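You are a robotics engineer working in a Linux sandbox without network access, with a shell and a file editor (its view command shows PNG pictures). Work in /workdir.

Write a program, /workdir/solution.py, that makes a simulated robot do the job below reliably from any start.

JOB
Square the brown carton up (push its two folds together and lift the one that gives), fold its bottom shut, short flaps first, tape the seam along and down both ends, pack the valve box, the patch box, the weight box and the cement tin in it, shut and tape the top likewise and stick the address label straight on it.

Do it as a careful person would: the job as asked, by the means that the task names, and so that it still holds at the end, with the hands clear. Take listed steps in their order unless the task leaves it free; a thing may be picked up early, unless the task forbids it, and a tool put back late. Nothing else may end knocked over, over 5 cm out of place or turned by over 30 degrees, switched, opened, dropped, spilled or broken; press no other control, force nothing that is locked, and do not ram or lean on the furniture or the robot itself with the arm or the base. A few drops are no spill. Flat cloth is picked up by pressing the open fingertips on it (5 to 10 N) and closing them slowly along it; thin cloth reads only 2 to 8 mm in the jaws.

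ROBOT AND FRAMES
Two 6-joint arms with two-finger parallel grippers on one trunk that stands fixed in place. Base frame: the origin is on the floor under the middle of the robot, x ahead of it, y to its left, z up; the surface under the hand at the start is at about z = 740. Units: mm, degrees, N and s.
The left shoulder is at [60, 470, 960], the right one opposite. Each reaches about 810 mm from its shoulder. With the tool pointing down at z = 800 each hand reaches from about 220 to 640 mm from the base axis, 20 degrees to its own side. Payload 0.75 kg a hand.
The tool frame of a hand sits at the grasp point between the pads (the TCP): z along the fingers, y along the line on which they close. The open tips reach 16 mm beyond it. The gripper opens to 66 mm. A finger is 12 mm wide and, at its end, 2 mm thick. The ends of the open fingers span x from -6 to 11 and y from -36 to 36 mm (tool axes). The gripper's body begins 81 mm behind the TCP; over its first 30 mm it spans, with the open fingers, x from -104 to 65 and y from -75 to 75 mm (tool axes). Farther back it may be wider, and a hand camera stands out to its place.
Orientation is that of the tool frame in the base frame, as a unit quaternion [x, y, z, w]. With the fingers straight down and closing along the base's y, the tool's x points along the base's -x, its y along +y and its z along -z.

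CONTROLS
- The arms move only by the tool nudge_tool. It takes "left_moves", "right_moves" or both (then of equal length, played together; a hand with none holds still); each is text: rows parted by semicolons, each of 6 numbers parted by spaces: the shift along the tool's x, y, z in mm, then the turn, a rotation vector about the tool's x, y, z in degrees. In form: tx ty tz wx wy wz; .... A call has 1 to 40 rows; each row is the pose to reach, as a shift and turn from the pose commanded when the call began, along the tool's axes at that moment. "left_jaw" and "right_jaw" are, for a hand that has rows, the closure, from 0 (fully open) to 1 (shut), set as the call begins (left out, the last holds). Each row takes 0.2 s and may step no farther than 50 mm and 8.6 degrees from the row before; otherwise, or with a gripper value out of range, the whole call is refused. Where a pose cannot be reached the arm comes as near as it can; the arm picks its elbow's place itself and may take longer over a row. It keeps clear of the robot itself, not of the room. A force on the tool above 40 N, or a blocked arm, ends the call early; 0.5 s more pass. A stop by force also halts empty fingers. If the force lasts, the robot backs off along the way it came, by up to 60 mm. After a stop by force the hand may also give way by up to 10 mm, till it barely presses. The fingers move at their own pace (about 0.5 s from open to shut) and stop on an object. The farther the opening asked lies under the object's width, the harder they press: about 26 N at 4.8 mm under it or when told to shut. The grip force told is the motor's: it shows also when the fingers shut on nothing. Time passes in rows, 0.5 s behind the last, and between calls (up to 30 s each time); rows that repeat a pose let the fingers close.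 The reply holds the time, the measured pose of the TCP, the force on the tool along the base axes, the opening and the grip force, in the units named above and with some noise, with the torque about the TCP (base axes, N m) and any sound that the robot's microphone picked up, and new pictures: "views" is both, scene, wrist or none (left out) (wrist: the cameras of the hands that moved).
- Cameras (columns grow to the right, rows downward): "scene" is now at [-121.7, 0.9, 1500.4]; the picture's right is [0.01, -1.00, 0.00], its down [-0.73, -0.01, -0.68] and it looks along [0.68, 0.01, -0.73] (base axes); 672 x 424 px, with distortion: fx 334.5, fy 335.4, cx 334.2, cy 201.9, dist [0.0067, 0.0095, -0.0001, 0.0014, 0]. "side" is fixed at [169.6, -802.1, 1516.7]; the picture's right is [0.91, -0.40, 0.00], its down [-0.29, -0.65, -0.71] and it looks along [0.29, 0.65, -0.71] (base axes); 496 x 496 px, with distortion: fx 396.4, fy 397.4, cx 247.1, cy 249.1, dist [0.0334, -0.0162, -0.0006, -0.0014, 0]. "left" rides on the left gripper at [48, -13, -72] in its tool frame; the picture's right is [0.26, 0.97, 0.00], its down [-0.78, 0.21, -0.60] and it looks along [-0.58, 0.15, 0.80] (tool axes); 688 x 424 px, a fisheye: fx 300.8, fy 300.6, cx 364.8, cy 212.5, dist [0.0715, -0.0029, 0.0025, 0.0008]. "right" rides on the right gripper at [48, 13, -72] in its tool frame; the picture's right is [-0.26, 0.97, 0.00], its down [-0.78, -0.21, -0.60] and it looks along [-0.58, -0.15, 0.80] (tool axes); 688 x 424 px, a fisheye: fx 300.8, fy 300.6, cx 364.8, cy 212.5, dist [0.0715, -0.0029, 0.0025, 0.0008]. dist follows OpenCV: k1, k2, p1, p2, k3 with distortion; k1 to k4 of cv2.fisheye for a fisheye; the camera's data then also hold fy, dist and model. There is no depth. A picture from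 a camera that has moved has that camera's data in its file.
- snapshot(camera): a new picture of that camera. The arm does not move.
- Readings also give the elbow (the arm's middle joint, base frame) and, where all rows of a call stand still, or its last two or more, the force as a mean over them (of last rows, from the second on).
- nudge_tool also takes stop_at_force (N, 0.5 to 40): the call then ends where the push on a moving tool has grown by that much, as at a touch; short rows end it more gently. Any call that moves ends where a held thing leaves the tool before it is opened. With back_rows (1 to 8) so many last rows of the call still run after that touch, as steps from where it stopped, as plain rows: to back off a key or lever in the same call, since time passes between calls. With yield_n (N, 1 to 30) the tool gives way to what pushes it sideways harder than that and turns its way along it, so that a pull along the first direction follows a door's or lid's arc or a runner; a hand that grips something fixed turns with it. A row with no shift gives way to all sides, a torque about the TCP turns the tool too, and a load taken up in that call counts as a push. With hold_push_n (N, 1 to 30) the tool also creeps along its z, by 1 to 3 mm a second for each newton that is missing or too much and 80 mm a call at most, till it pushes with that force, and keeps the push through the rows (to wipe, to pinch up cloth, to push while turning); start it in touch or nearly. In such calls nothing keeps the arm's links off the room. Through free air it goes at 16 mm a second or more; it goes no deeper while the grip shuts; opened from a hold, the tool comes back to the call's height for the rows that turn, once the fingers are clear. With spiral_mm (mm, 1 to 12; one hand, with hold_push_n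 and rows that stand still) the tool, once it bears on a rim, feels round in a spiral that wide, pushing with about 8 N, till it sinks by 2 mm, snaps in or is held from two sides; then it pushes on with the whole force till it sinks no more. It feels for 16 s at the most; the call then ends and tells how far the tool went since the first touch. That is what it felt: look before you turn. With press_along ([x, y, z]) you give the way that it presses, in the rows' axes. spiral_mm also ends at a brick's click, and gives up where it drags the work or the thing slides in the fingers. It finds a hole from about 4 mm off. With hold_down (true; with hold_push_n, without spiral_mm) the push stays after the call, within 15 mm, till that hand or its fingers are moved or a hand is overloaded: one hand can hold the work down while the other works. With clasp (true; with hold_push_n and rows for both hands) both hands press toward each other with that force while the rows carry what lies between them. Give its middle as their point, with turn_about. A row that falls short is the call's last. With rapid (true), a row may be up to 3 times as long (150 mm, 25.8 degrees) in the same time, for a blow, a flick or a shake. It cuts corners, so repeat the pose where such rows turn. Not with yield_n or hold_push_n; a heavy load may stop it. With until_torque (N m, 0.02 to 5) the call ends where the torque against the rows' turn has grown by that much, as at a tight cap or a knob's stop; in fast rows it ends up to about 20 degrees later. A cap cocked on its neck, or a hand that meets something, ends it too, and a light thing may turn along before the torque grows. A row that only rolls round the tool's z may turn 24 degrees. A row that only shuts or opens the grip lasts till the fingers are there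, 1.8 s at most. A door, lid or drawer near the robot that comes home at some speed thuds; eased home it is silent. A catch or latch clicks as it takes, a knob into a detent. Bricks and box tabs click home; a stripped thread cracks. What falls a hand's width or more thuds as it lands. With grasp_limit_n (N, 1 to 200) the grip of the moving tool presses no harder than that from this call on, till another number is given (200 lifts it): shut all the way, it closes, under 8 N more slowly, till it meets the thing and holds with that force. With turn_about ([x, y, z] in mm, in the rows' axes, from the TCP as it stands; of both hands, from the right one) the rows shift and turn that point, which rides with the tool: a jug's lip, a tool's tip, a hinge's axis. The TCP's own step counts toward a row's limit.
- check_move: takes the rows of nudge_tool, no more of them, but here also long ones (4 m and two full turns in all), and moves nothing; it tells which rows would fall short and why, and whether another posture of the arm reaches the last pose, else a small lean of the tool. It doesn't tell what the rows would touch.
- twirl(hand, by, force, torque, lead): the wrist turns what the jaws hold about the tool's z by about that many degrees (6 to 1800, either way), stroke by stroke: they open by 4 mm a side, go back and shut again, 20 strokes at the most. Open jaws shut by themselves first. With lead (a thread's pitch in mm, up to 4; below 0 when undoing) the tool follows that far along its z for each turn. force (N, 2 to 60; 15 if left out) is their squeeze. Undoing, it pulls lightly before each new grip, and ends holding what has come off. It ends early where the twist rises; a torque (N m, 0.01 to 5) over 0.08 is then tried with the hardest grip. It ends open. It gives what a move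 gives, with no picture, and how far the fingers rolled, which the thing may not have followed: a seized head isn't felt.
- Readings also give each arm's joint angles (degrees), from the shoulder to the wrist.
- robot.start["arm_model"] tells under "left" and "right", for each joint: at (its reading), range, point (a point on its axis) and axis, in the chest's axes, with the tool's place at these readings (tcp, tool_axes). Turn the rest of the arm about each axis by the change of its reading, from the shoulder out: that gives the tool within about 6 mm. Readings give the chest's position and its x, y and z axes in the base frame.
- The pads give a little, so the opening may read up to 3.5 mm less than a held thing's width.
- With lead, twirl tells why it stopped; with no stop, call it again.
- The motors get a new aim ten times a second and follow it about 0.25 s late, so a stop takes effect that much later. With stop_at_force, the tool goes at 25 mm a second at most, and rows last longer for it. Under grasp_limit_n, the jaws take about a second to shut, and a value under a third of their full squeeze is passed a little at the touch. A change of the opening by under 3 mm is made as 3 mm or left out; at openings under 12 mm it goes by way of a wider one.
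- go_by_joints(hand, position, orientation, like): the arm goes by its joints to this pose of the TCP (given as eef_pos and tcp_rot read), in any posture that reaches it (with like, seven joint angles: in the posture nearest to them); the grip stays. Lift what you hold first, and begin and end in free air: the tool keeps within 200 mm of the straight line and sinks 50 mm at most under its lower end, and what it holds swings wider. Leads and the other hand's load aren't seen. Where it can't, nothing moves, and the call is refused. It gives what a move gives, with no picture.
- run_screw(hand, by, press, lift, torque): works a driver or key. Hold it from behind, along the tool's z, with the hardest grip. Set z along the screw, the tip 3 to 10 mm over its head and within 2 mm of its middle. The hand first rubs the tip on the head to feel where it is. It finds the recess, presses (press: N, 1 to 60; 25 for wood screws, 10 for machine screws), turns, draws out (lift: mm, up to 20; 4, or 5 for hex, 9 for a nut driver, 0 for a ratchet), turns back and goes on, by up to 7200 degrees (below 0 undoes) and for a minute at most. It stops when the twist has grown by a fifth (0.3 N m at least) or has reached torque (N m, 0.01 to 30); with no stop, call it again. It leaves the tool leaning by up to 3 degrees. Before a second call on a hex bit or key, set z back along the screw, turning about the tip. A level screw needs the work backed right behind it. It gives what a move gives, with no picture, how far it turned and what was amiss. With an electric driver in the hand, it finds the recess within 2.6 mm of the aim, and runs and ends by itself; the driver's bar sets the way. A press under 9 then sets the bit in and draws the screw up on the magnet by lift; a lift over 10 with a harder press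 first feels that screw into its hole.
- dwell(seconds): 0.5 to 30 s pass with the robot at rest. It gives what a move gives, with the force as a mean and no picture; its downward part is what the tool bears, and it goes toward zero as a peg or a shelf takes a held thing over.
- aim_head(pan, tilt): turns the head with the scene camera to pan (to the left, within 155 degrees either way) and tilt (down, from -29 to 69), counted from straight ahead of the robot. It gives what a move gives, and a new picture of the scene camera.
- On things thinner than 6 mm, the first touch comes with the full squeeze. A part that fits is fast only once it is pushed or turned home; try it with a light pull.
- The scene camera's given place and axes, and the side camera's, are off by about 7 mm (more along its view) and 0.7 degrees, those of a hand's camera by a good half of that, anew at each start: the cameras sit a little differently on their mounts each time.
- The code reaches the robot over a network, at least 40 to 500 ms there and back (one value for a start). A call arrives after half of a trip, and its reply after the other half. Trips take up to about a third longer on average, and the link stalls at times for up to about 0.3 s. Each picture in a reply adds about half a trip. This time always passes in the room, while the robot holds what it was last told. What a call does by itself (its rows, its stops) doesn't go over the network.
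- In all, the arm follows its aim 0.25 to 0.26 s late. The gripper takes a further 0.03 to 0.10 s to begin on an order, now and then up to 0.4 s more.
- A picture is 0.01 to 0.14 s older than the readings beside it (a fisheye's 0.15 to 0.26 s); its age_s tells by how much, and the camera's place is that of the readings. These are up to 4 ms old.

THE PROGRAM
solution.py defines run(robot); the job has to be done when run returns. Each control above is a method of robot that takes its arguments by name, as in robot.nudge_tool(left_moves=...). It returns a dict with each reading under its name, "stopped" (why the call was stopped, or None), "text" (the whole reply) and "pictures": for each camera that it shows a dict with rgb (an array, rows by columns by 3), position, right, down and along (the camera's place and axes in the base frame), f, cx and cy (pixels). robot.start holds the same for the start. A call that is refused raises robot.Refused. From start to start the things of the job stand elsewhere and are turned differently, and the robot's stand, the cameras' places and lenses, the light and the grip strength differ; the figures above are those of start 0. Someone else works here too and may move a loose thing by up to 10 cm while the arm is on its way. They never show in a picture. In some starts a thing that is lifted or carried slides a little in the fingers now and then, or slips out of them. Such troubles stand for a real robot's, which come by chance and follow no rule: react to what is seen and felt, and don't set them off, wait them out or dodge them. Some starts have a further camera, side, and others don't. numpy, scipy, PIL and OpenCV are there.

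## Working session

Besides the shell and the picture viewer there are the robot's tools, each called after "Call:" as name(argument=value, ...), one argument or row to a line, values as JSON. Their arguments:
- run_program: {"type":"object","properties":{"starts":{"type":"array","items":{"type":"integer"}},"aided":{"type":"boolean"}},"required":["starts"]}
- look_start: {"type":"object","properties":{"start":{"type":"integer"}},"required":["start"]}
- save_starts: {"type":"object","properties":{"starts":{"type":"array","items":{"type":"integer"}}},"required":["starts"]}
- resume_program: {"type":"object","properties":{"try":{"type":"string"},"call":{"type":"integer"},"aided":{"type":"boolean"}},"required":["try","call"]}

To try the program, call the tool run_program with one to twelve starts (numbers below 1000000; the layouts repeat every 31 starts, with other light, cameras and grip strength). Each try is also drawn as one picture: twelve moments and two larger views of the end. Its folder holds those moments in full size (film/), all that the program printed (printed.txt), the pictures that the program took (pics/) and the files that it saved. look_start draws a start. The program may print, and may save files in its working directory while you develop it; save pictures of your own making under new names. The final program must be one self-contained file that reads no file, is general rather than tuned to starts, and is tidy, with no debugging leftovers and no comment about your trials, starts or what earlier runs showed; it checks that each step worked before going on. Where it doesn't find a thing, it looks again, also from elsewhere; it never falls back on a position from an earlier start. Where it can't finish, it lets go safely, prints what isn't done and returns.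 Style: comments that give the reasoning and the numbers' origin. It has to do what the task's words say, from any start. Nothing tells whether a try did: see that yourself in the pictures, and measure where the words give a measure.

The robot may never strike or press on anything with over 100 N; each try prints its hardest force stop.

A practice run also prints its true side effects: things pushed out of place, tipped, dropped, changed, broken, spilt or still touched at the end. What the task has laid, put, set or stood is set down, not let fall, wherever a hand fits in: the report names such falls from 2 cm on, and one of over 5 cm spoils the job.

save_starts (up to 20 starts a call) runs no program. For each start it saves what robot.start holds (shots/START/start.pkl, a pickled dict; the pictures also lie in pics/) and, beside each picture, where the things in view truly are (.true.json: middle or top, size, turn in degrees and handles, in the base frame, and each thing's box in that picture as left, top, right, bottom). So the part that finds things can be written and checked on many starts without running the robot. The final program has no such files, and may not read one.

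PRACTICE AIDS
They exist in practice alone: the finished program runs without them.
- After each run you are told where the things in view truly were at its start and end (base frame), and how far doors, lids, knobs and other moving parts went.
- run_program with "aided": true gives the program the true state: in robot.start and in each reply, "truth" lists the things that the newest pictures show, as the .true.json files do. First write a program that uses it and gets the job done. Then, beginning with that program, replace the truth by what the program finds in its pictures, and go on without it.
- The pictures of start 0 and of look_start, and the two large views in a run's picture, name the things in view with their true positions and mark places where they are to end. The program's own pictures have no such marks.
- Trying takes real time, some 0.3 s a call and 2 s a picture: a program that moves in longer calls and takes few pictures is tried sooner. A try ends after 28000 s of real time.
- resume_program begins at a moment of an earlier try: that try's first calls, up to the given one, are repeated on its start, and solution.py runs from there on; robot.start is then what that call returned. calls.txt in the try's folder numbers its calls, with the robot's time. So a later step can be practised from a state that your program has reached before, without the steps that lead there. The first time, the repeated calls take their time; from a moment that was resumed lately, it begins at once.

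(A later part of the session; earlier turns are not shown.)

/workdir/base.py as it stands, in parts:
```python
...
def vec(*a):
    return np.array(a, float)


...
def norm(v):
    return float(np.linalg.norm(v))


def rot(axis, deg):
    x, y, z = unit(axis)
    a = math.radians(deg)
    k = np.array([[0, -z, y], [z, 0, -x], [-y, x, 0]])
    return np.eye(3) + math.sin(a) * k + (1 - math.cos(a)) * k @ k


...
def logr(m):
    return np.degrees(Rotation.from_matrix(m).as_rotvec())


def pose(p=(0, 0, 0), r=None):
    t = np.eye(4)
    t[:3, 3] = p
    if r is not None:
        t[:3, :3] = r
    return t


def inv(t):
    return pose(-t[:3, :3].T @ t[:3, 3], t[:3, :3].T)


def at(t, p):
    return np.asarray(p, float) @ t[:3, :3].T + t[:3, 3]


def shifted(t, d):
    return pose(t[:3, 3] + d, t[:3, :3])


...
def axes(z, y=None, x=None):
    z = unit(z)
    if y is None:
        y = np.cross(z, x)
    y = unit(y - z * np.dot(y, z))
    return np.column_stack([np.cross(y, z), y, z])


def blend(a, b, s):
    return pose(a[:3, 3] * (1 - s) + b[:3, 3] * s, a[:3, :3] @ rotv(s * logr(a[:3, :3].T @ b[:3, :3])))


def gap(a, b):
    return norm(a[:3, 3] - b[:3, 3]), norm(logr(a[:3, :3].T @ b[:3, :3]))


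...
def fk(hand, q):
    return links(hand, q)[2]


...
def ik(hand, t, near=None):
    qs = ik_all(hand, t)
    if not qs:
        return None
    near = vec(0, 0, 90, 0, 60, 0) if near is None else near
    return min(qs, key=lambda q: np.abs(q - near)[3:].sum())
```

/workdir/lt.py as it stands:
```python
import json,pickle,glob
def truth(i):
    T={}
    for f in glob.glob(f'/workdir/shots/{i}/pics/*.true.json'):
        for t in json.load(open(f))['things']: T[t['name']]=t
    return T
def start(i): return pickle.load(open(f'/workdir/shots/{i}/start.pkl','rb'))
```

Call:
run_program(
  starts=[0],
  aided=true,
)

```text
start 0: the program ran to its end; ended at 25 s after 6 calls; force stops 0; side effects: none; picture: runs/003_start0/film.png
truly, at the start (base frame, mm): brown carton middle [440.0, -215.0, 742.0], turned -90.0 degrees; valve box middle [290.0, -31.0, 761.0], turned -102.0 degrees; brown carton inside top [395.0, -215.0, 828.0], turned -90.0 degrees; patch box middle [338.0, 147.0, 756.0], turned -21.0 degrees; weight box middle [435.0, 77.0, 757.0], turned 72.0 degrees; cement tin middle [445.0, 0.0, 766.0], turned -90.0 degrees; address label middle [555.0, 30.0, 815.0], turned -90.0 degrees; brown carton back wall middle [440.0, -385.0, 752.0], turned to 178.0 degrees (shut 90.0, open 0.0); brown carton back top flap middle [534.0, -385.0, 752.0], turned to 0.0 degrees (shut 90.0, open 0.0); brown carton right wall middle [440.0, -420.0, 745.0], turned to 2.0 degrees (shut 90.0, open 0.0); brown carton right top flap middle [530.0, -420.0, 745.0], turned to -0.0 degrees (shut 90.0, open 0.0); brown carton back bottom flap middle [346.0, -385.0, 752.0], turned to 0.0 degrees (shut 90.0, open 0.0); brown carton front top flap middle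 [534.0, -215.0, 742.0], turned to 0.0 degrees (shut 90.0, open 0.0); brown carton right bottom flap middle [350.0, -420.0, 745.0], turned to -0.0 degrees (shut 90.0, open 0.0); brown carton left wall middle [440.0, -180.0, 749.0], turned to 2.0 degrees (shut 90.0, open 0.0); brown carton left top flap middle [530.0, -180.0, 749.0], turned to 0.0 degrees (shut 90.0, open 0.0)
truly, at the end (base frame, mm): valve box middle [290.0, -31.0, 761.0], turned -102.0 degrees; brown carton inside top [395.0, -215.0, 828.0], turned -90.0 degrees; patch box middle [338.0, 147.0, 756.0], turned -21.0 degrees; weight box middle [435.0, 77.0, 757.0], turned 72.0 degrees; cement tin middle [445.0, 0.0, 766.0], turned -90.0 degrees; address label middle [555.0, 30.0, 815.0], turned -90.0 degrees; red tape gun middle [464.0, -623.0, 769.0], turned 5.0 degrees; spare tape roll middle [470.0, -840.0, 764.0], turned -90.0 degrees; spare tape roll middle [470.0, 250.0, 764.0], turned -90.0 degrees; label feeder middle [581.0, 30.0, 777.0], turned -90.0 degrees; sealed stock box middle [790.0, -750.0, 805.0], turned -93.0 degrees; brown carton right top flap middle [530.0, -420.0, 745.0], turned to -0.0 degrees (shut 90.0, open 0.0); brown carton left bottom flap middle [350.0, -180.0, 749.0], turned to 0.0 degrees (shut 90.0, open 0.0); brown carton left wall middle [440.0, -180.0, 749.0], turned to 2.0 degrees (shut 90.0, open 0.0); brown carton right wall middle [440.0, -420.0, 745.0], turned to 2.0 degrees (shut 90.0, open 0.0); brown carton back top flap middle [534.0, -385.0, 752.0], turned to 0.0 degrees (shut 90.0, open 0.0)
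truly, parts that move: brown carton back wall turns from 90 (shut) to 0 (open) degrees: 178 at the start, 178 to 178 on the way, 178 at the end; brown carton back top flap turns from 90 (shut) to 0 (open) degrees: 0 at the start, 0 to 0 on the way, 0 at the end; brown carton right wall turns from 90 (shut) to 0 (open) degrees: 2 at the start, 2 to 2 on the way, 2 at the end; brown carton right top flap turns from 90 (shut) to 0 (open) degrees: -0 at the start, -0 to -0 on the way, -0 at the end; brown carton back bottom flap turns from 90 (shut) to 0 (open) degrees: 0 at the start, 0 to 0 on the way, 0 at the end; brown carton front top flap turns from 90 (shut) to 0 (open) degrees: 0 at the start, 0 to 0 on the way, 0 at the end; brown carton right bottom flap turns from 90 (shut) to 0 (open) degrees: -0 at the start, -0 to -0 on the way, -0 at the end; brown carton left wall turns from 90 (shut) to 0 (open) degrees: 2 at the start, 2 to 2 on the way, 2 at the end
 [740.0, 782.0]}, {'name': 'brown carton inside', 'top': [395.0, -215.0, 828.0], 'size': [228.0, 158.0], 'yaw': -90.0}, {'name': 'patch box', 'centre': [338.0, 147.0, 756.0], 'size': [80.0, 52.0, 32.0], 'yaw': -21.0, 'tilt': 0, 'foot_top_z': [740.0, 772.0]}, {'name': 'weight box', 'centre': [435.0, 77.0, 757.0], 'size': [70.0, 45.0, 34.0], 'yaw': 72.0, 'tilt': 0, 'foot_top_z': [740.0, 774.0]}, {'name': 'cement tin', 'centre': [445.0, 0.0, 766.0], 'size': [50.0, 50.0, 52.0], 'yaw': -90.0, 'tilt': 0, 'foot_top_z': [740.0, 792.0]}, {'name': 'address label', 'centre': [555.0, 30.0, 815.0], 'size': [76.0, 114.0, 0.0], 'yaw': -90.0, 'tilt': 0, 'foot_top_z': [814.0, 816.0]}, {'name': 'red tape gun', 'centre': [464.0, -623.0, 769.0], 'size': [307.0, 125.0, 58.0], 'yaw': 5.0, 'tilt': 0, 'foot_top_z': [740.0, 798.0], 'handles':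 [[372.0, -648.0, 769.0]]}, {'name': 'spare tape roll', 'centre': [470.0, -840.0, 764.0], 'size': [108.0, 108.0, 48.0], 'yaw': -90.0, 'tilt': 0, 'foot_top_z': [740.0, 788.0]}, {'name': 'spare tape roll', 'centre': [470.0, 250.0, 764.0], 'size': [108.0, 108.0, 48.0], 'yaw': -90.0, 'tilt': 0, 'foot_top_z': [740.0, 788.0]}, {'name': 'label feeder', 'centre': [581.0, 30.0, 777.0], 'size': [120.0, 118.0, 75.0], 'yaw': -90.0, 'tilt': 0, 'foot_top_z': [740.0, 815.0]}, {'name': 'sealed stock box', 'centre': [790.0, -750.0, 805.0], 'size': [240.0, 170.0, 130.0], 'yaw': -93.0, 'tilt': 0, 'foot_top_z': [740.0, 870.0]}, {'name': 'brown carton right top flap', 'centre': [530.0, -420.0, 745.0], 'handles': [[565.0, -420.0, 745.0]], 'moves': 'turns', 'axis': [0.0, -1.0, 0.03], 'pivot': [487.0, -420.0, 745.0], 'now': -0.0, 'shut_open': [90.0, 0.0]}, {'name': 'brown carton left bottom flap', 'centre': [350.0, -180.0, 749.0], 'handles': [[315.0, -207.0, 750.0]], 'moves': 'turns', 'axis': [0.0, -1.0, 0.03], 'pivot': [393.0, -180.0, 749.0], 'now': 0.0, 'shut_open': [90.0, 0.0]}, {'name': 'brown carton left wall', 'centre': [440.0, -180.0, 749.0], 'moves': 'turns', 'axis': [-1.0, 0.0, 0.0], 'pivot': [440.0, -265.0, 750.0], 'now': 2.0, 'shut_open': [90.0, 0.0]}, {'name': 'brown carton right wall', 'centre': [440.0, -420.0, 745.0], 'moves': 'turns', 'axis': [-1.0, 0.0, 0.0], 'pivot': [440.0, -335.0, 743.0], 'now': 2.0, 'shut_open': [90.0, 0.0]}, {'name': 'brown carton back top flap', 'centre': [534.0, -385.0, 752.0], 'handles': [[569.0, -385.0, 752.0]], 'moves': 'turns', 'axis': [0.0, 1.0, 0.0], 'pivot': [491.0, -385.0, 752.0], 'now': 0.0, 'shut_open': [90.0, 0.0]}]
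```

```bash
cd /workdir; ls -R runs/003_start0 | head -70; cat runs/003_start0/calls.txt | cut -c1-200; grep -v "^\[{" runs/003_start0/printed.txt | cut -c1-400 | head -70
```

```text
runs/003_start0:
calls.txt
film
film.png
pics
printed.txt
solution.py

runs/003_start0/film:
00_0s.png
01_4s.png
02_4s.png
03_5s.png
04_10s.png
05_10s.png
06_14s.png
07_14s.png
08_19s.png
09_25s.png
10_25s.png
11_25s.png

runs/003_start0/pics:
000_left.json
000_left.png
000_right.json
000_right.png
000_scene.json
000_scene.png
000_side.json
000_side.png
001_scene.json
001_scene.png
002_scene.json
002_scene.png
003_left.json
003_left.png
003_right.json
003_right.png
003_scene.json
003_scene.png
004_left.json
004_left.png
004_right.json
004_right.png
004_scene.json
004_scene.png
005_left.json
005_left.png
005_right.json
005_right.png
005_scene.json
005_scene.png
006_left.json
006_left.png
006_right.json
006_right.png
006_scene.json
006_scene.png
1 4.0 s nudge_tool
2 5.3 s aim_head
3 9.5 s nudge_tool
4 13.6 s nudge_tool
5 19.0 s nudge_tool
6 24.7 s nudge_tool
t: 4.0
left_eef_pos: [305.4, 561.9, 1044.4]
left_tcp_rot: [0.001, 1.0, -0.015, -0.007]
left_ft_force: [11.1, 3.7, 3.4]
left_wrist_torque: [0.04, -0.02, -0.01]
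left_grip_width: 66.0
left_finger_force: 0.0
left_joint angles: [-21.5, -17.3, 0.0, 111.1, 1.3, 87.6, -21.7]
left_elbow: [30.0, 457.8, 1264.0]
right_eef_pos: [303.1, -698.3, 1040.4]
right_tcp_rot: [0.0, 1.0, 0.011, -0.002]
right_ft_force: [9.3, -7.1, 1.8]
right_wrist_torque: [-0.18, -0.05, -0.05]
right_grip_width: 66.0
right_finger_force: 0.0
right_joint angles: [-43.7, -4.1, 0.0, 98.6, 0.8, 86.6, -43.8]
right_elbow: [88.1, -496.1, 1263.1]
left joints allow a turn about the tool's z of: [150.0, -190.0]
right joints allow a turn about the tool's z of: [220.0, -130.0]
chest position: [-0.1, 0.0, 959.9]
chest axes: [[1.0, 0.0, 0.0], [0.0, 1.0, 0.0], [0.0, 0.0, 1.0]]
head pan, tilt: [0.6, 46.9]
{'stopped': None, 't': 4.0, 'left_eef_pos': [305.4, 561.9, 1044.4], 'left_tcp_rot': [0.001, 1.0, -0.015, -0.007], 'left_ft_force': [11.1, 3.7, 3.4], 'left_wrist_torque': [0.04, -0.02, -0.01], 'left_grip_width': 66.0, 'left_finger_force': 0.0, 'left_joint angles': [-21.5, -17.3, 0.0, 111.1, 1.3, 87.6, -21.7], 'left_elbow': [30.0, 457.8, 1264.0], 'right_eef_pos': [303.1, -698.3, 1040.4], 'right_tcp_
 left cmd [ 300.  560. 1050.] err [ 5.4  1.9 -5.6] [-1.7  0.8 -0.1] F [11.1, 3.7, 3.4] q [-21.5 -17.3 111.1   1.3  87.6 -21.7]
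 right cmd [ 300. -700. 1050.] err [ 3.1  1.7 -9.6] [ 1.3  0.2 -0. ] F [9.3, -7.1, 1.8] q [-43.7  -4.1  98.6   0.8  86.6 -43.8]
t: 5.3
left_eef_pos: [304.4, 562.4, 1044.9]
left_tcp_rot: [0.0, 1.0, -0.015, -0.007]
left_ft_force: [9.6, 3.4, 3.1]
left_wrist_torque: [0.01, 0.04, 0.03]
left_grip_width: 66.0
left_finger_force: 0.0
left_joint angles: [-21.7, -17.5, 0.0, 111.2, 1.3, 87.6, -21.9]
left_elbow: [29.0, 457.9, 1264.1]
right_eef_pos: [302.8, -698.2, 1040.3]
right_tcp_rot: [0.0, 1.0, 0.013, -0.001]
right_ft_force: [6.1, -6.0, 0.7]
right_wrist_torque: [-0.31, -0.16, -0.04]
right_grip_width: 66.0
right_finger_force: 0.1
right_joint angles: [-43.8, -4.1, 0.0, 98.6, 1.0, 86.6, -43.9]
right_elbow: [87.1, -496.0, 1264.1]
chest position: [-0.1, 0.0, 959.9]
chest axes: [[1.0, 0.0, 0.0], [0.0, 1.0, 0.0], [0.0, 0.0, 1.0]]
head pan, tilt: [-12.0, 49.9]
 left cmd [481.9  47.6 890.7] err [-3.3  3.5  3.3] [-0.1  0.1 -0.2] F [-17.0, 15.6, -1.3] q [42.8 48.5 46.   6.7 77.3 26.9]
 right cmd [ 602.9 -270.6  951.7] err [-1.1 -0.1  0.3] [ 0.   0.1 -0.2] F [-15.6, -7.0, -0.1] q [23.1 32.6 65.6 -9.7 62.1 11.5]
 left cmd [468.1 166.9 863. ] err [ 2.2  0.1 -9.3] [0.4 0.6 0.9] F [8.9, -8.8, -7.2] q [  46.1   24.7  116.  -106.9   26.4   33.8]
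 right cmd [ 423.9 -620.6  892.6] err [0.2 3.2 0.7] [ 0.5 -0.9  0.2] F [3.3, -0.7, 2.2] q [-17.5  33.   79.6  -9.   97.3 -31.6]
no ik [ 57.39150964  42.32898571  70.39172252 -30.09094299  54.91098433
  57.48794336] None
 left cmd [396.6 100.6 912.6] err [-1.1 -1.2  5.4] [-0.4 -0.6  0.2] F [-22.5, 17.1, -2.5] q [ 39.2  57.6  30.7  25.4 118.6  31.2]
 right cmd [ 527.7 -508.6  846.2] err [ -1.7   0.4 -10.7] [ 0.5  1.5 -0.1] F [14.4, -0.3, -3.4] q [  2.4  28.5  95.9 -21.7  51.4  91.7]
 left cmd [396.6 100.6 912.6] err [-1.  -1.4  5.7] [-0.7 -0.5  0.2] F [-15.2, 12.1, 0.2] q [ 39.1  57.7  30.5  25.6 118.8  31.2]
 right cmd [ 528.9 -724.9  852.2] err [-0.2  2.7 -1.4] [ 0.9 -0.3  0. ] F [-14.6, 10.1, 0.7] q [ -34.4   43.2   65.5   17.3   73.2 -145.5]
```

```bash
cd /workdir; cat > mont.py <<'E'
import sys,cv2,numpy as np
# usage: mont.py out cols scale files...
out,cols,sc=sys.argv[1],int(sys.argv[2]),float(sys.argv[3])
ims=[]
for f in sys.argv[4:]:
    crop=None
    if ':' in f: f,c=f.split(':'); crop=[int(v) for v in c.split(',')]
    im=cv2.imread(f)
    if crop: im=im[crop[1]:crop[3],crop[0]:crop[2]]
    im=cv2.resize(im,None,fx=sc,fy=sc,interpolation=cv2.INTER_CUBIC if sc>1 else cv2.INTER_AREA)
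    cv2.putText(im,f.split('/')[-1][:-4],(2,12),0,0.45,(0,255,255),1); ims.append(im)
h=max(i.shape[0] for i in ims); w=max(i.shape[1] for i in ims)
ims=[cv2.copyMakeBorder(i,0,h-i.shape[0],0,w-i.shape[1],0) for i in ims]
while len(ims)%cols: ims.append(np.zeros((h,w,3),np.uint8))
cv2.imwrite(out,np.vstack([np.hstack(ims[k:k+cols]) for k in range(0,len(ims),cols)]))
E
P=runs/003_start0/pics; python3 mont.py v/a.png 1 2.0 $P/003_right.png; python3 mont.py v/b.png 2 1.2 $P/003_left.png $P/004_left.png $P/004_right.png $P/005_right.png $P/006_right.png $P/002_scene.png
```

```text
(no output)
```

View /workdir/v/a.png

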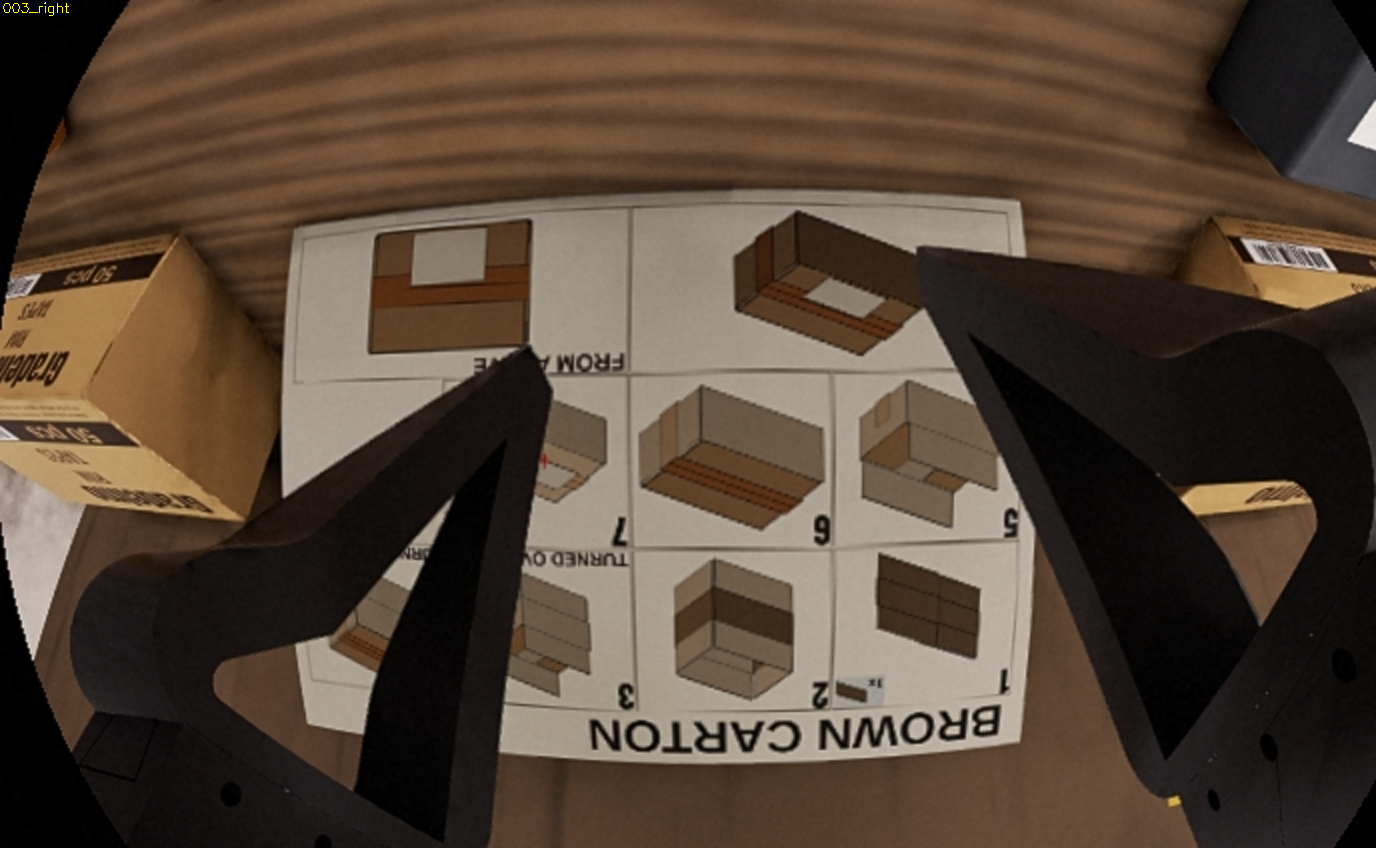

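View /workdir/v/b.png

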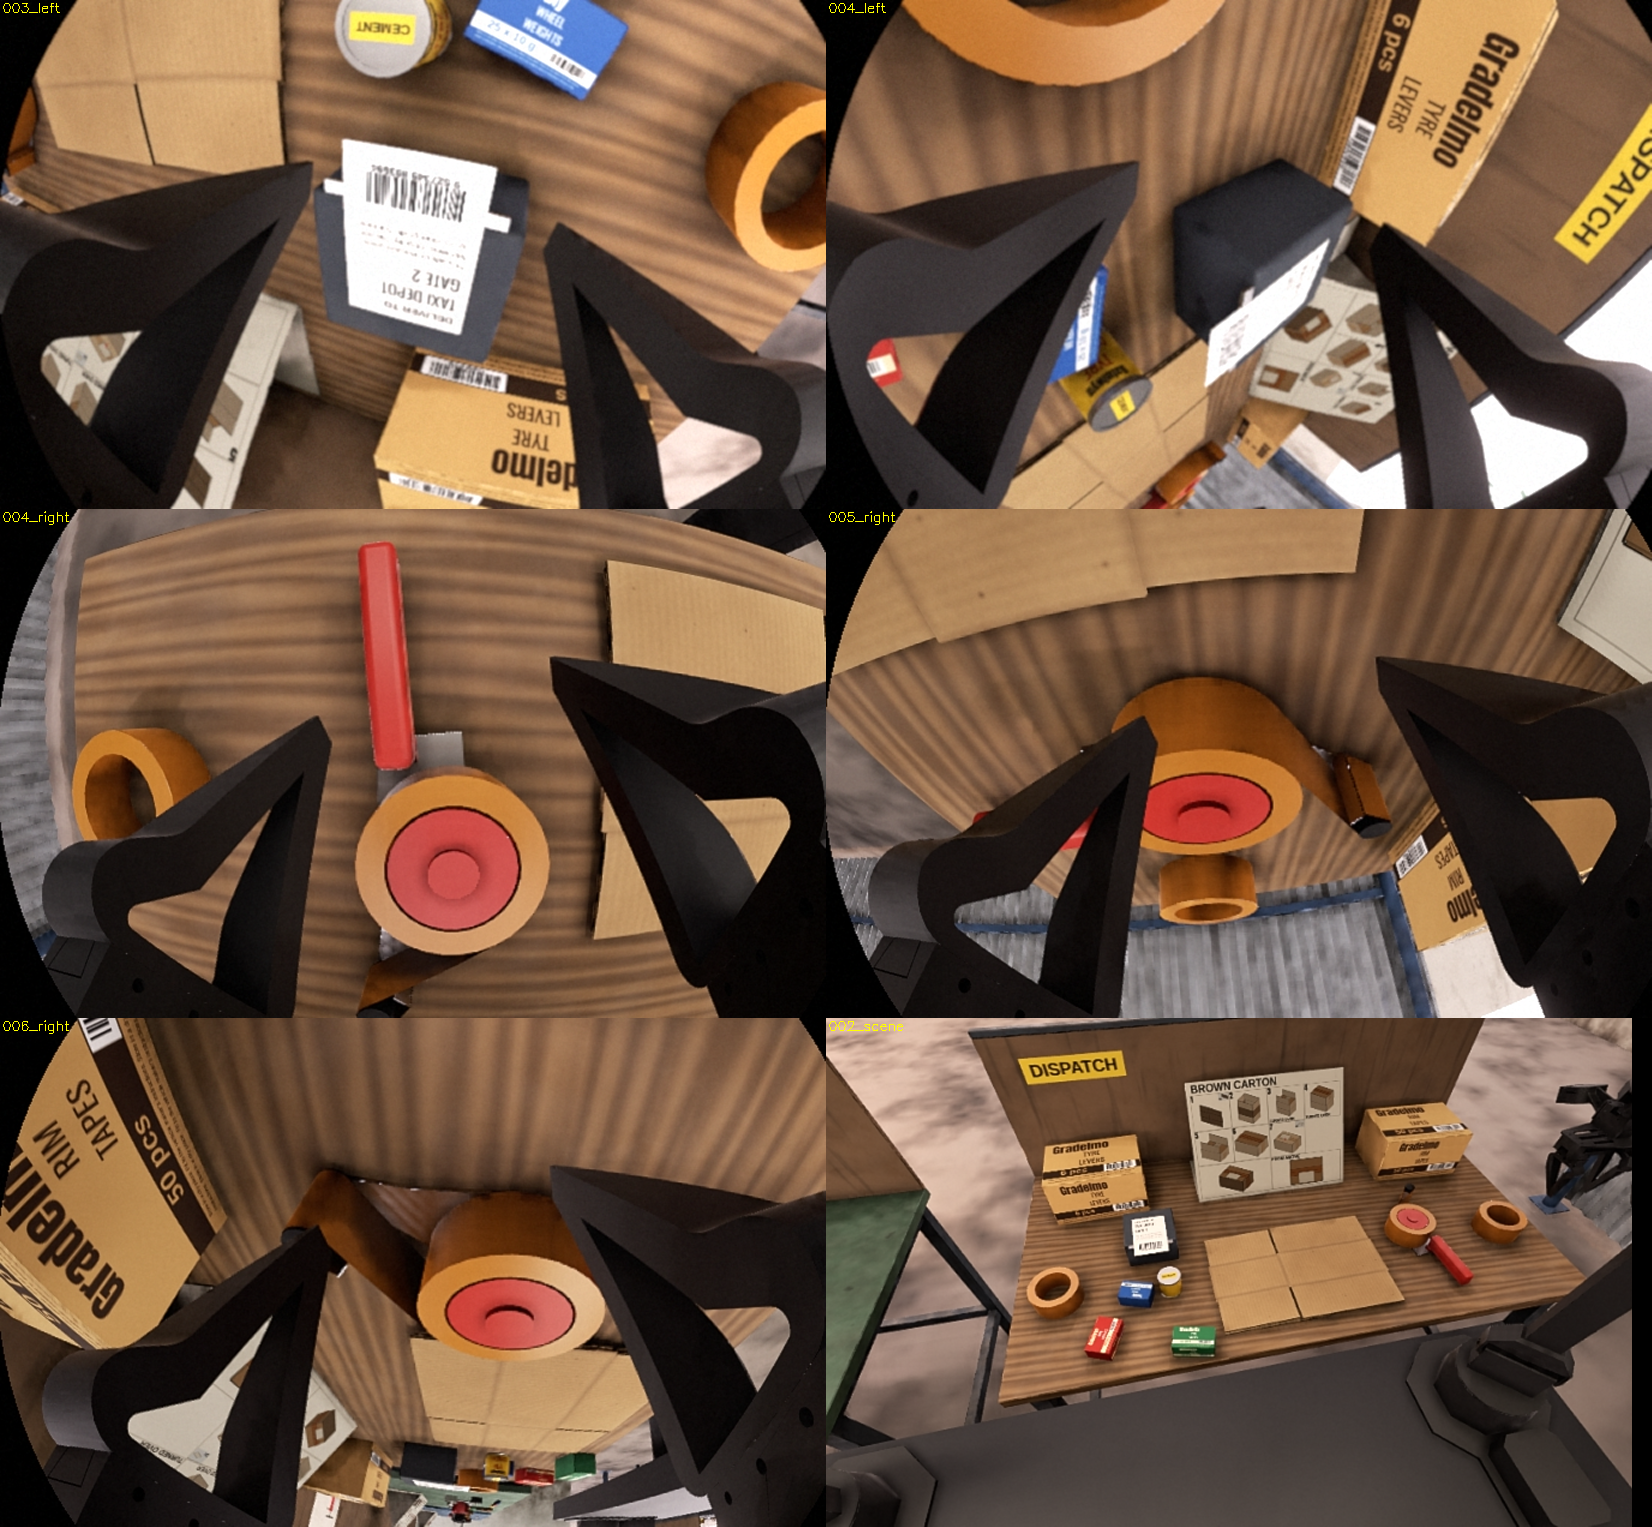

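```bash
cd /workdir; cat > cam.py <<'E'


class View:
    """One picture with its camera model."""

    def __init__(self, pic):
        self.rgb = pic["rgb"]
        u, _, vt = np.linalg.svd(np.column_stack([pic["right"], pic["down"], pic["along"]]))
        self.pose = pose(pic["position"], u @ vt)
        self.f = vec(pic["f"], pic.get("fy", pic["f"]))
        self.c = vec(pic["cx"], pic["cy"])
        self.k = np.array(pic.get("dist", np.zeros(5)), float)
        self.fisheye = pic.get("model") == "fisheye"

    @property
    def eye(self):
        return self.pose[:3, 3]

    def _bend(self, a):
        k = self.k
        return a * (1 + k[0] * a ** 2 + k[1] * a ** 4 + k[2] * a ** 6 + k[3] * a ** 8)

    def _warp(self, x, y):
        k = self.k
        r2 = np.minimum(x * x + y * y, 4.0)
        g = 1 + k[0] * r2 + k[1] * r2 ** 2 + k[4] * r2 ** 3
        return (x * g + 2 * k[2] * x * y + k[3] * (r2 + 2 * x * x),
                y * g + k[2] * (r2 + 2 * y * y) + 2 * k[3] * x * y)

    def pixel(self, points):
        p = at(inv(self.pose), points)
        x, y, z = p[..., 0], p[..., 1], p[..., 2]
        if self.fisheye:
            r = np.hypot(x, y) + 1e-9
            g = self._bend(np.minimum(np.arctan2(r, z), 1.7)) / r
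            u, v = x * g, y * g
        else:
            z = np.maximum(z, 1.0)
            u, v = self._warp(x / z, y / z)
        return np.stack([u, v], -1) * self.f + self.c

    def ray(self, pixels):
        m = (np.asarray(pixels, float) - self.c) / self.f
        u, v = m[..., 0], m[..., 1]
        if self.fisheye:
            r = np.hypot(u, v) + 1e-9
            a = r.copy()
            for _ in range(12):
                a = a - 0.8 * (self._bend(a) - r)
            d = np.stack([u / r * np.sin(a), v / r * np.sin(a), np.cos(a)], -1)
        else:
            x, y = u.copy(), v.copy()
            for _ in range(8):
                a, b = self._warp(x, y)
                x, y = x + u - a, y + v - b
            d = np.stack([x, y, np.ones_like(x)], -1)
            d /= np.linalg.norm(d, axis=-1, keepdims=True)
        return d @ self.pose[:3, :3].T

    def on_plane(self, pixels, point, normal=Z):
        d = self.ray(pixels)
        return self.eye + d * (np.dot(np.subtract(point, self.eye), normal) / (d @ normal))[..., None]

    def at_height(self, pixels, z):
        return self.on_plane(pixels, vec(0, 0, z))

    def sample(self, points, image=None):
        uv = self.pixel(points).astype(np.float32)
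        return cv2.remap(self.rgb if image is None else image, uv[..., 0], uv[..., 1], cv2.INTER_LINEAR)
E
cat > dev.py <<'E'
exec(open('/workdir/base.py').read()); exec(open('/workdir/cam.py').read())
import json,glob,pickle,os,sys
from lt import truth,start
np.set_printoptions(precision=1,suppress=True,linewidth=200)
def load(f):
    f=f[:-4] if f.endswith('.png') else f
    d=json.load(open(f+'.json')); d['rgb']=cv2.imread(f+'.png')[:,:,::-1].copy(); return View(d)
def ortho(v,z,x0,x1,y0,y1,s=2.0,grid=20):
    xs=np.arange(x1,x0,-1/s); ys=np.arange(y1,y0,-1/s)
    P=np.stack(np.broadcast_arrays(xs[:,None],ys[None,:],z*1.0),-1)
    im=v.sample(P)[:,:,::-1].copy()
    if grid:
        for x in range(int(np.ceil(x0/grid)*grid),int(x1),grid):
            r=int((x1-x)*s); im[r,::3]=(255,255,0); cv2.putText(im,str(x),(0,r),0,0.35,(0,255,255),1)
        for k,y in enumerate(range(int(np.ceil(y0/grid)*grid),int(y1),grid)):
            c=min(int((y1-y)*s),im.shape[1]-1); im[::3,c]=(255,255,0); cv2.putText(im,str(y),(c-12,10+10*(k%2)),0,0.35,(0,255,255),1)
    return im
def save(ims,name='a',cols=None):
    cols=cols or len(ims)
    h=max(i.shape[0] for i in ims); w=max(i.shape[1] for i in ims)
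    ims=[cv2.copyMakeBorder(i,0,h-i.shape[0],0,w-i.shape[1],0) for i in ims]
    while len(ims)%cols: ims.append(np.zeros((h,w,3),np.uint8))
    cv2.imwrite(f'/workdir/v/{name}.png',np.vstack([np.hstack(ims[k:k+cols]) for k in range(0,len(ims),cols)]))
E
sed -i 's/r=int((x1-x)\*s); im/r=min(int((x1-x)*s),im.shape[0]-1); im/' dev.py
python3 - <<'E'
exec(open('/workdir/dev.py').read())
v=load('runs/003_start0/pics/004_right')
a=ortho(v,740,290,650,-720,-520,2.4); b=ortho(v,790,290,650,-720,-520,2.4)
v=load('shots/0/pics/000_side')
c=ortho(v,740,290,650,-720,-520,2.4)
save([a,b,c])
E
P=runs/003_start0/pics; python3 mont.py v/b.png 3 3.5 $P/005_right.png:370,160,500,300 $P/006_right.png:220,100,350,240 $P/004_right.png:270,300,400,424
```

```text
(no output)
```

View /workdir/v/a.png

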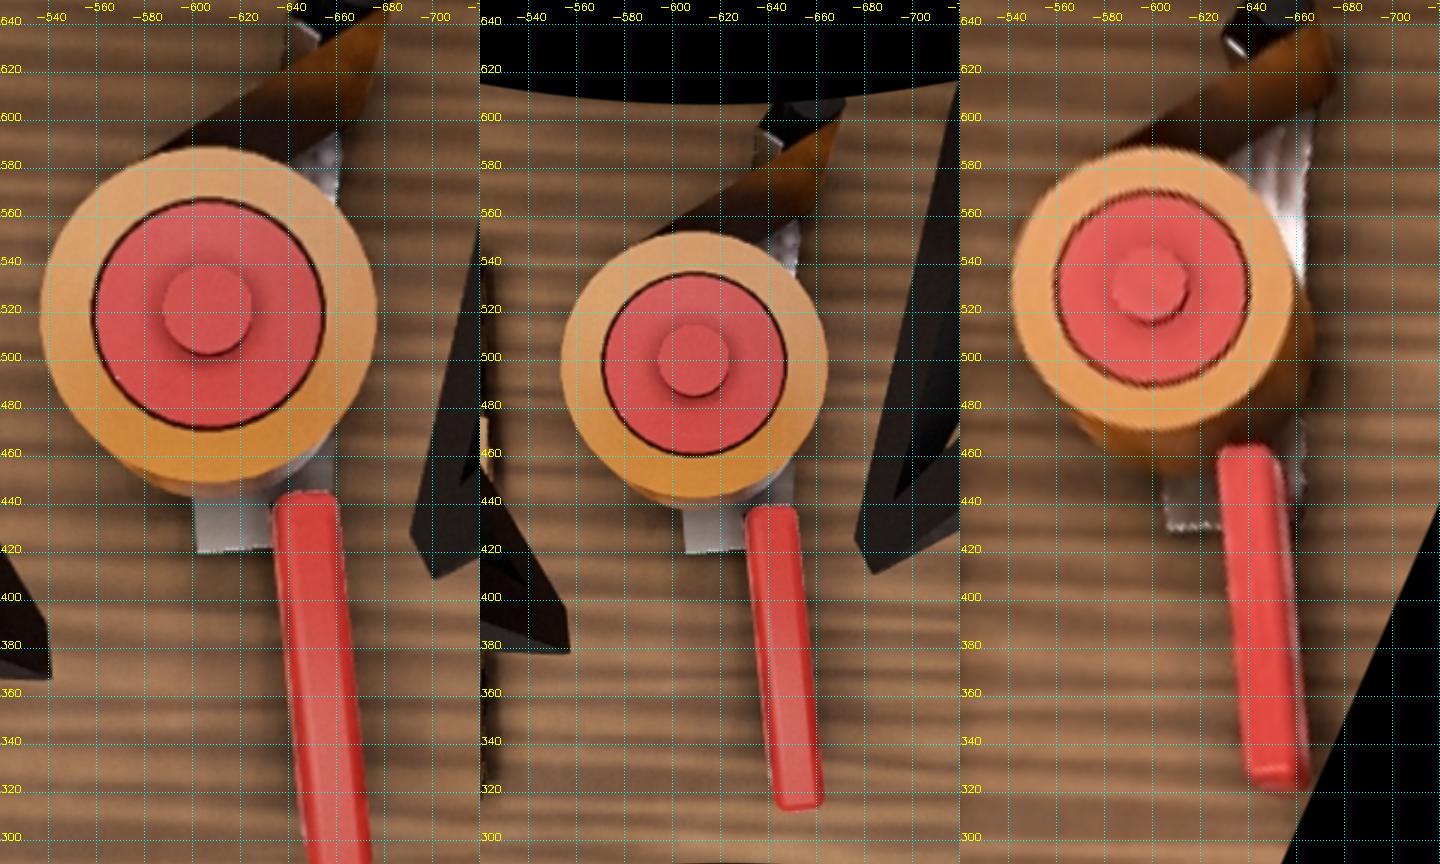

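View /workdir/v/b.png

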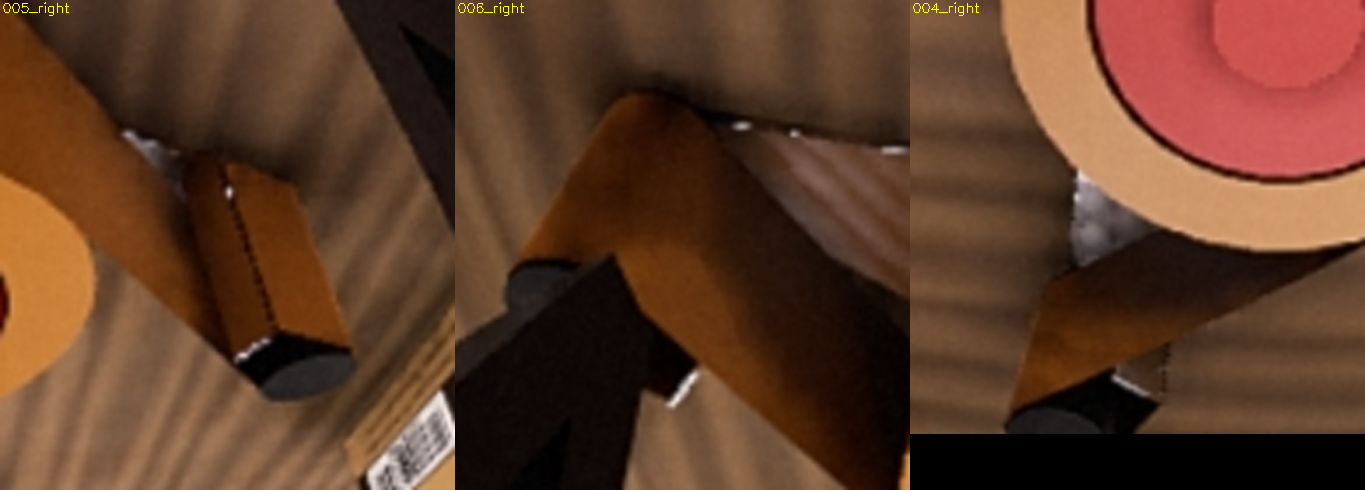

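```bash
cd /workdir; cat > xb.py <<'E'

# ---- experiment helpers
LOG = open("log.txt", "w")
def log(*a):
    print(*a, file=LOG); LOG.flush()
np.set_printoptions(precision=1, suppress=True, linewidth=200)
import pickle
class Bot:
    def __init__(s, robot, cmd=None, n=0):
        s.r = robot; s.n = n - 1; s.T = {}
        s.take(robot.start)
        s.cmd = cmd or {h: s.pose[h].copy() for h in (L, R)}
    def take(s, o):
        s.o = o; s.n += 1
        if L + "_eef_pos" in o:
            s.pose = {h: pose(o[h + "_eef_pos"], Rotation.from_quat(o[h + "_tcp_rot"]).as_matrix()) for h in (L, R)}
            s.q = {h: np.delete(np.array(o[h + "_joint angles"], float), 2) for h in (L, R)}
        if o.get("pictures"):
            s.T = {t["name"]: t for t in o.get("truth", [])}
        if hasattr(s, "cmd"):
            pickle.dump(s.cmd, open("cmd%03d.pkl" % s.n, "wb"))
            extra = [l for l in o["text"].split("\n") if not l.startswith(("t:", "left_", "right_", "chest", "head", "left joints", "right joints"))]
            if extra: log("  #%d" % s.n, extra)
        return o
    def call(s, name, **kw):
        return s.take(getattr(s.r, name)(**kw))
    def send(s, paths, **kw):
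        n = max(len(p) for p in paths.values())
        views = kw.pop("views", None)
        for i in range(0, n, 40):
            args = {}
            for h, p in paths.items():
                p = (list(p) + [p[-1]] * n)[i:min(n, i + 40)]
                c = inv(s.cmd[h])
                args[h + "_moves"] = ";".join(" ".join("%.2f" % v for v in np.r_[(c @ t)[:3, 3], logr((c @ t)[:3, :3])]) for t in p)
                s.cmd[h] = p[-1]
            if views and i + 40 >= n: args["views"] = views
            o = s.take(s.r.nudge_tool(**args, **kw))
            if o["stopped"]:
                log("STOP", o["stopped"])
                for h in paths: s.cmd[h] = s.pose[h].copy()
                break
        return o
    def line(s, a, b, mm=40, deg=8):
        d, r = gap(a, b)
        n = max(1, math.ceil(max(d / mm, r / deg)))
        return [blend(a, b, (i + 1) / n) for i in range(n)]
    def joint_path(s, h, t):
        q0 = ik(h, s.cmd[h], s.q[h]); q1 = ik(h, t, q0)
        assert q1 is not None, "no ik %s %s" % (h, t)
        n = 2
        while True:
            p = [fk(h, q0 + (q1 - q0) * i / n) for i in range(n + 1)]
            if all(gap(a, b)[0] < 45 and gap(a, b)[1] < 8 for a, b in zip(p, p[1:])): return p[1:]
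            n += 1
    def goto(s, t, **kw):
        return s.send({h: s.joint_path(h, p) for h, p in t.items()}, **kw)
    def move(s, t, mm=30, deg=6, fix=0, **kw):
        views = kw.pop("views", None)
        o = s.send({h: s.line(s.cmd[h], p, mm, deg) for h, p in t.items()}, views=None if fix else views, **kw)
        for k in range(fix):
            new = {h: pose(s.cmd[h][:3, 3] + p[:3, 3] - s.pose[h][:3, 3], p[:3, :3] @ s.pose[h][:3, :3].T @ s.cmd[h][:3, :3]) for h, p in t.items()}
            o = s.send({h: s.line(s.cmd[h], p) for h, p in new.items()}, views=views if k == fix - 1 else None)
        return o
    def jaw(s, h, mm, rows=4, **kw):
        return s.send({h: [s.cmd[h]] * rows}, **{h + "_jaw": float(np.clip(1 - mm / 66, 0, 1))}, **kw)
    def rep(s, tag="", hands=(L, R)):
        for h in hands:
            log("#%d" % s.n, tag, h[0], "at", s.pose[h][:3, 3], "err", s.pose[h][:3, 3] - s.cmd[h][:3, 3], logr(s.pose[h][:3, :3] @ s.cmd[h][:3, :3].T), "F", s.o.get(h + "_ft_force"), "w", s.o.get(h + "_grip_width"), s.o.get(h + "_finger_force"))
    def tru(s, *names):
        for n in names:
            t = s.T.get(n)
            log("   ", n, t and {k: v for k, v in t.items() if k in ("centre", "yaw", "tilt", "handles", "foot_top_z", "top")})
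    def carton(s):
        out = []
        for n, t in sorted(s.T.items()):
            if n.startswith("brown carton"):
                k = "".join(w[0] for w in n.split()[2:]) if "back" not in n else "K" + "".join(w[0] for w in n.split()[3:])
                if "now" in t: out.append("%s=%d" % (k, t["now"]) + (str([int(v) for v in t["centre"]]) if "wall" in n else ""))
                elif "centre" in t: out.append("C%s y%d t%d" % ([int(v) for v in t["centre"]], t["yaw"], t["tilt"]))
        log("    #%d carton" % s.n, " ".join(out))

CAM = {L: pose((48, -13, -72), axes((-0.58, 0.15, 0.80), vec(-0.78, 0.21, -0.60))), R: pose((48, 13, -72), axes((-0.58, -0.15, 0.80), vec(-0.78, -0.21, -0.60)))}
def look(h, eye, target, far):
    return pose(eye, axes(np.subtract(target, eye), np.array(far, float))) @ inv(CAM[h])
def down(p, yaw=0):
    return pose(p, rot(Z, yaw) @ axes(-Z, Y))
E
cat > exp1.py <<'E'
def run(robot):
    b = Bot(robot)
    b.call("aim_head", pan=-15, tilt=50)
    g = vec(415, -644, 769)
    b.goto({L: down((330, 300, 1000)), R: down(g + 90 * Z, 5)}, right_jaw=0.3)
    b.move({R: down(g + 40 * Z, 5)}, fix=1, views="wrist"); b.rep("above", [R])
    b.move({R: down(g, 5)}, mm=12, fix=1, views="wrist"); b.rep("at", [R])
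    b.jaw(R, 0, views="wrist"); b.rep("shut", [R]); b.tru("red tape gun")
    b.move({R: shifted(b.cmd[R], 40 * Z)}, mm=8, views="both"); b.rep("lift", [R]); b.tru("red tape gun")
    b.move({R: shifted(b.cmd[R], 120 * Z)}, mm=15, views="both"); b.rep("lift", [R]); b.tru("red tape gun")
    b.call("dwell", seconds=10); b.call("snapshot", camera="right"); b.tru("red tape gun")
    # nose toward the left camera
    t = down((400, -230, 900), 80)
    b.move({R: t, L: look(L, (400, 40, 1080), (400, -40, 900), -Y)}, mm=20, deg=4, views="both"); b.rep("show"); b.tru("red tape gun")
    b.move({L: look(L, (430, 90, 980), (420, -40, 850), -Z)}, views="wrist"); b.rep("show"); b.tru("red tape gun")
    t = pose((400, -230, 950), rot(Y, -80) @ t[:3, :3])
    b.move({L: look(L, (400, 160, 1050), (400, -40, 900), -Z)})
    b.move({R: t}, mm=20, deg=4, views="both"); b.rep("rolled"); b.tru("red tape gun")
E
cat base.py cam.py xb.py exp1.py > solution.py
python3 - <<'E'
exec(open('/workdir/dev.py').read()); exec(open('xb.py').read())
for t in [look(L, (400, 40, 1080), (400, -40, 900), -Y),look(L, (430, 90, 980), (420, -40, 850), -Z),look(L, (400, 160, 1050), (400, -40, 900), -Z)]: print(t[:3,3],t[:3,2],ik(L,t))
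t = down((400, -230, 900), 80); print(ik(R,t)); t = pose((400, -230, 950), rot(Y, -80) @ t[:3, :3]); print(t[:3,2],ik(R,t))
E
```

```text
[400.6   7.5 998.7] [ 0.   0.2 -1. ] None
[424.5  26.  920.6] [-0.1 -1.  -0.1] [ 33.   39.2  94.2 104.2  64.   30.5]
[ 399.4   88.  1000.2] [-0. -1. -0.] [ 28.2  23.3 111.5 110.4  70.6  26.8]
[ 35.2  17.2  98.4   0.   64.5 -44.8]
[ 1.   0.  -0.2] [  59.2   12.4  136.1 -111.9   65.6   70.4]
```

```bash
cd /workdir; sed -i 's/look(L, (400, 40, 1080), (400, -40, 900), -Y)/look(L, (420, 50, 1040), (430, -40, 900), -Z)/' exp1.py; cat base.py cam.py xb.py exp1.py > solution.py; python3 - <<'E'
exec(open('/workdir/dev.py').read()); exec(open('xb.py').read())
for t in [look(L, (420, 50, 1040), (430, -40, 900), -Z)]: print(t[:3,3],t[:3,2],ik(L,t))
E
```

```text
[425.   -0.1 968.4] [ 0.1 -0.9 -0.3] [39.4 27.9 94.3 95.4 41.4 49.2]
```

Call:
run_program(
  starts=[0],
  aided=true,
)

```text
start 0: the program ran to its end; ended at 37 s after 15 calls; force stops 0; side effects: depot gun is still touched; picture: runs/004_start0/film.png
truly, at the start (base frame, mm): brown carton middle [440.0, -215.0, 742.0], turned -90.0 degrees; valve box middle [290.0, -31.0, 761.0], turned -102.0 degrees; brown carton inside top [395.0, -215.0, 828.0], turned -90.0 degrees; patch box middle [338.0, 147.0, 756.0], turned -21.0 degrees; weight box middle [435.0, 77.0, 757.0], turned 72.0 degrees; cement tin middle [445.0, 0.0, 766.0], turned -90.0 degrees; address label middle [555.0, 30.0, 815.0], turned -90.0 degrees; brown carton back wall middle [440.0, -385.0, 752.0], turned to 178.0 degrees (shut 90.0, open 0.0); brown carton back top flap middle [534.0, -385.0, 752.0], turned to 0.0 degrees (shut 90.0, open 0.0); brown carton right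 wall middle [440.0, -420.0, 745.0], turned to 2.0 degrees (shut 90.0, open 0.0); brown carton right top flap middle [530.0, -420.0, 745.0], turned to -0.0 degrees (shut 90.0, open 0.0); brown carton back bottom flap middle [346.0, -385.0, 752.0], turned to 0.0 degrees (shut 90.0, open 0.0); brown carton front top flap middle [534.0, -215.0, 742.0], turned to 0.0 degrees (shut 90.0, open 0.0); brown carton right bottom flap middle [350.0, -420.0, 745.0], turned to -0.0 degrees (shut 90.0, open 0.0); brown carton left wall middle [440.0, -180.0, 749.0], turned to 2.0 degrees (shut 90.0, open 0.0); brown carton left top flap middle [530.0, -180.0, 749.0], turned to 0.0 degrees (shut 90.0, open 0.0)
truly, at the end (base frame, mm): brown carton middle [436.0, -213.0, 742.0], turned -88.0 degrees; valve box middle [290.0, -31.0, 761.0], turned -102.0 degrees; brown carton inside top [392.0, -215.0, 828.0], turned -88.0 degrees; patch box middle [338.0, 147.0, 756.0], turned -21.0 degrees; weight box middle [435.0, 77.0, 757.0], turned 72.0 degrees; cement tin middle [445.0, 0.0, 766.0], turned -90.0 degrees; address label middle [555.0, 30.0, 815.0], turned -90.0 degrees; red tape gun middle [433.0, -185.0, 933.0], turned 48.0 degrees; brown carton left wall middle [435.0, -178.0, 749.0], turned to 2.0 degrees (shut 90.0, open 0.0); brown carton left bottom flap middle [345.0, -181.0, 749.0], turned to 0.0 degrees (shut 90.0, open 0.0); brown carton front bottom flap middle [342.0, -216.0, 742.0], turned to 0.0 degrees (shut 90.0, open 0.0); brown carton left top flap middle [525.0, -175.0, 749.0], turned to 0.0 degrees (shut 90.0, open 0.0); brown carton front top flap middle [530.0, -210.0, 742.0], turned to 0.0 degrees (shut 90.0, open 0.0); brown carton back wall middle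 [442.0, -383.0, 752.0], turned to 178.0 degrees (shut 90.0, open 0.0); brown carton back bottom flap middle [348.0, -386.0, 752.0], turned to 0.0 degrees (shut 90.0, open 0.0); brown carton right wall middle [443.0, -419.0, 745.0], turned to 2.0 degrees (shut 90.0, open 0.0)
truly, parts that move: brown carton back wall turns from 90 (shut) to 0 (open) degrees: 178 at the start, 178 to 178 on the way, 178 at the end; brown carton back top flap turns from 90 (shut) to 0 (open) degrees: 0 at the start, 0 to 0 on the way, 0 at the end; brown carton right wall turns from 90 (shut) to 0 (open) degrees: 2 at the start, 2 to 2 on the way, 2 at the end; brown carton right top flap turns from 90 (shut) to 0 (open) degrees: -0 at the start, -0 to -0 on the way, -0 at the end; brown carton back bottom flap turns from 90 (shut) to 0 (open) degrees: 0 at the start, 0 to 0 on the way, 0 at the end; brown carton front top flap turns from 90 (shut) to 0 (open) degrees: 0 at the start, 0 to 0 on the way, 0 at the end; brown carton right bottom flap turns from 90 (shut) to 0 (open) degrees: -0 at the start, -0 to -0 on the way, -0 at the end; brown carton left wall turns from 90 (shut) to 0 (open) degrees: 2 at the start, 2 to 2 on the way, 2 at the end
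```

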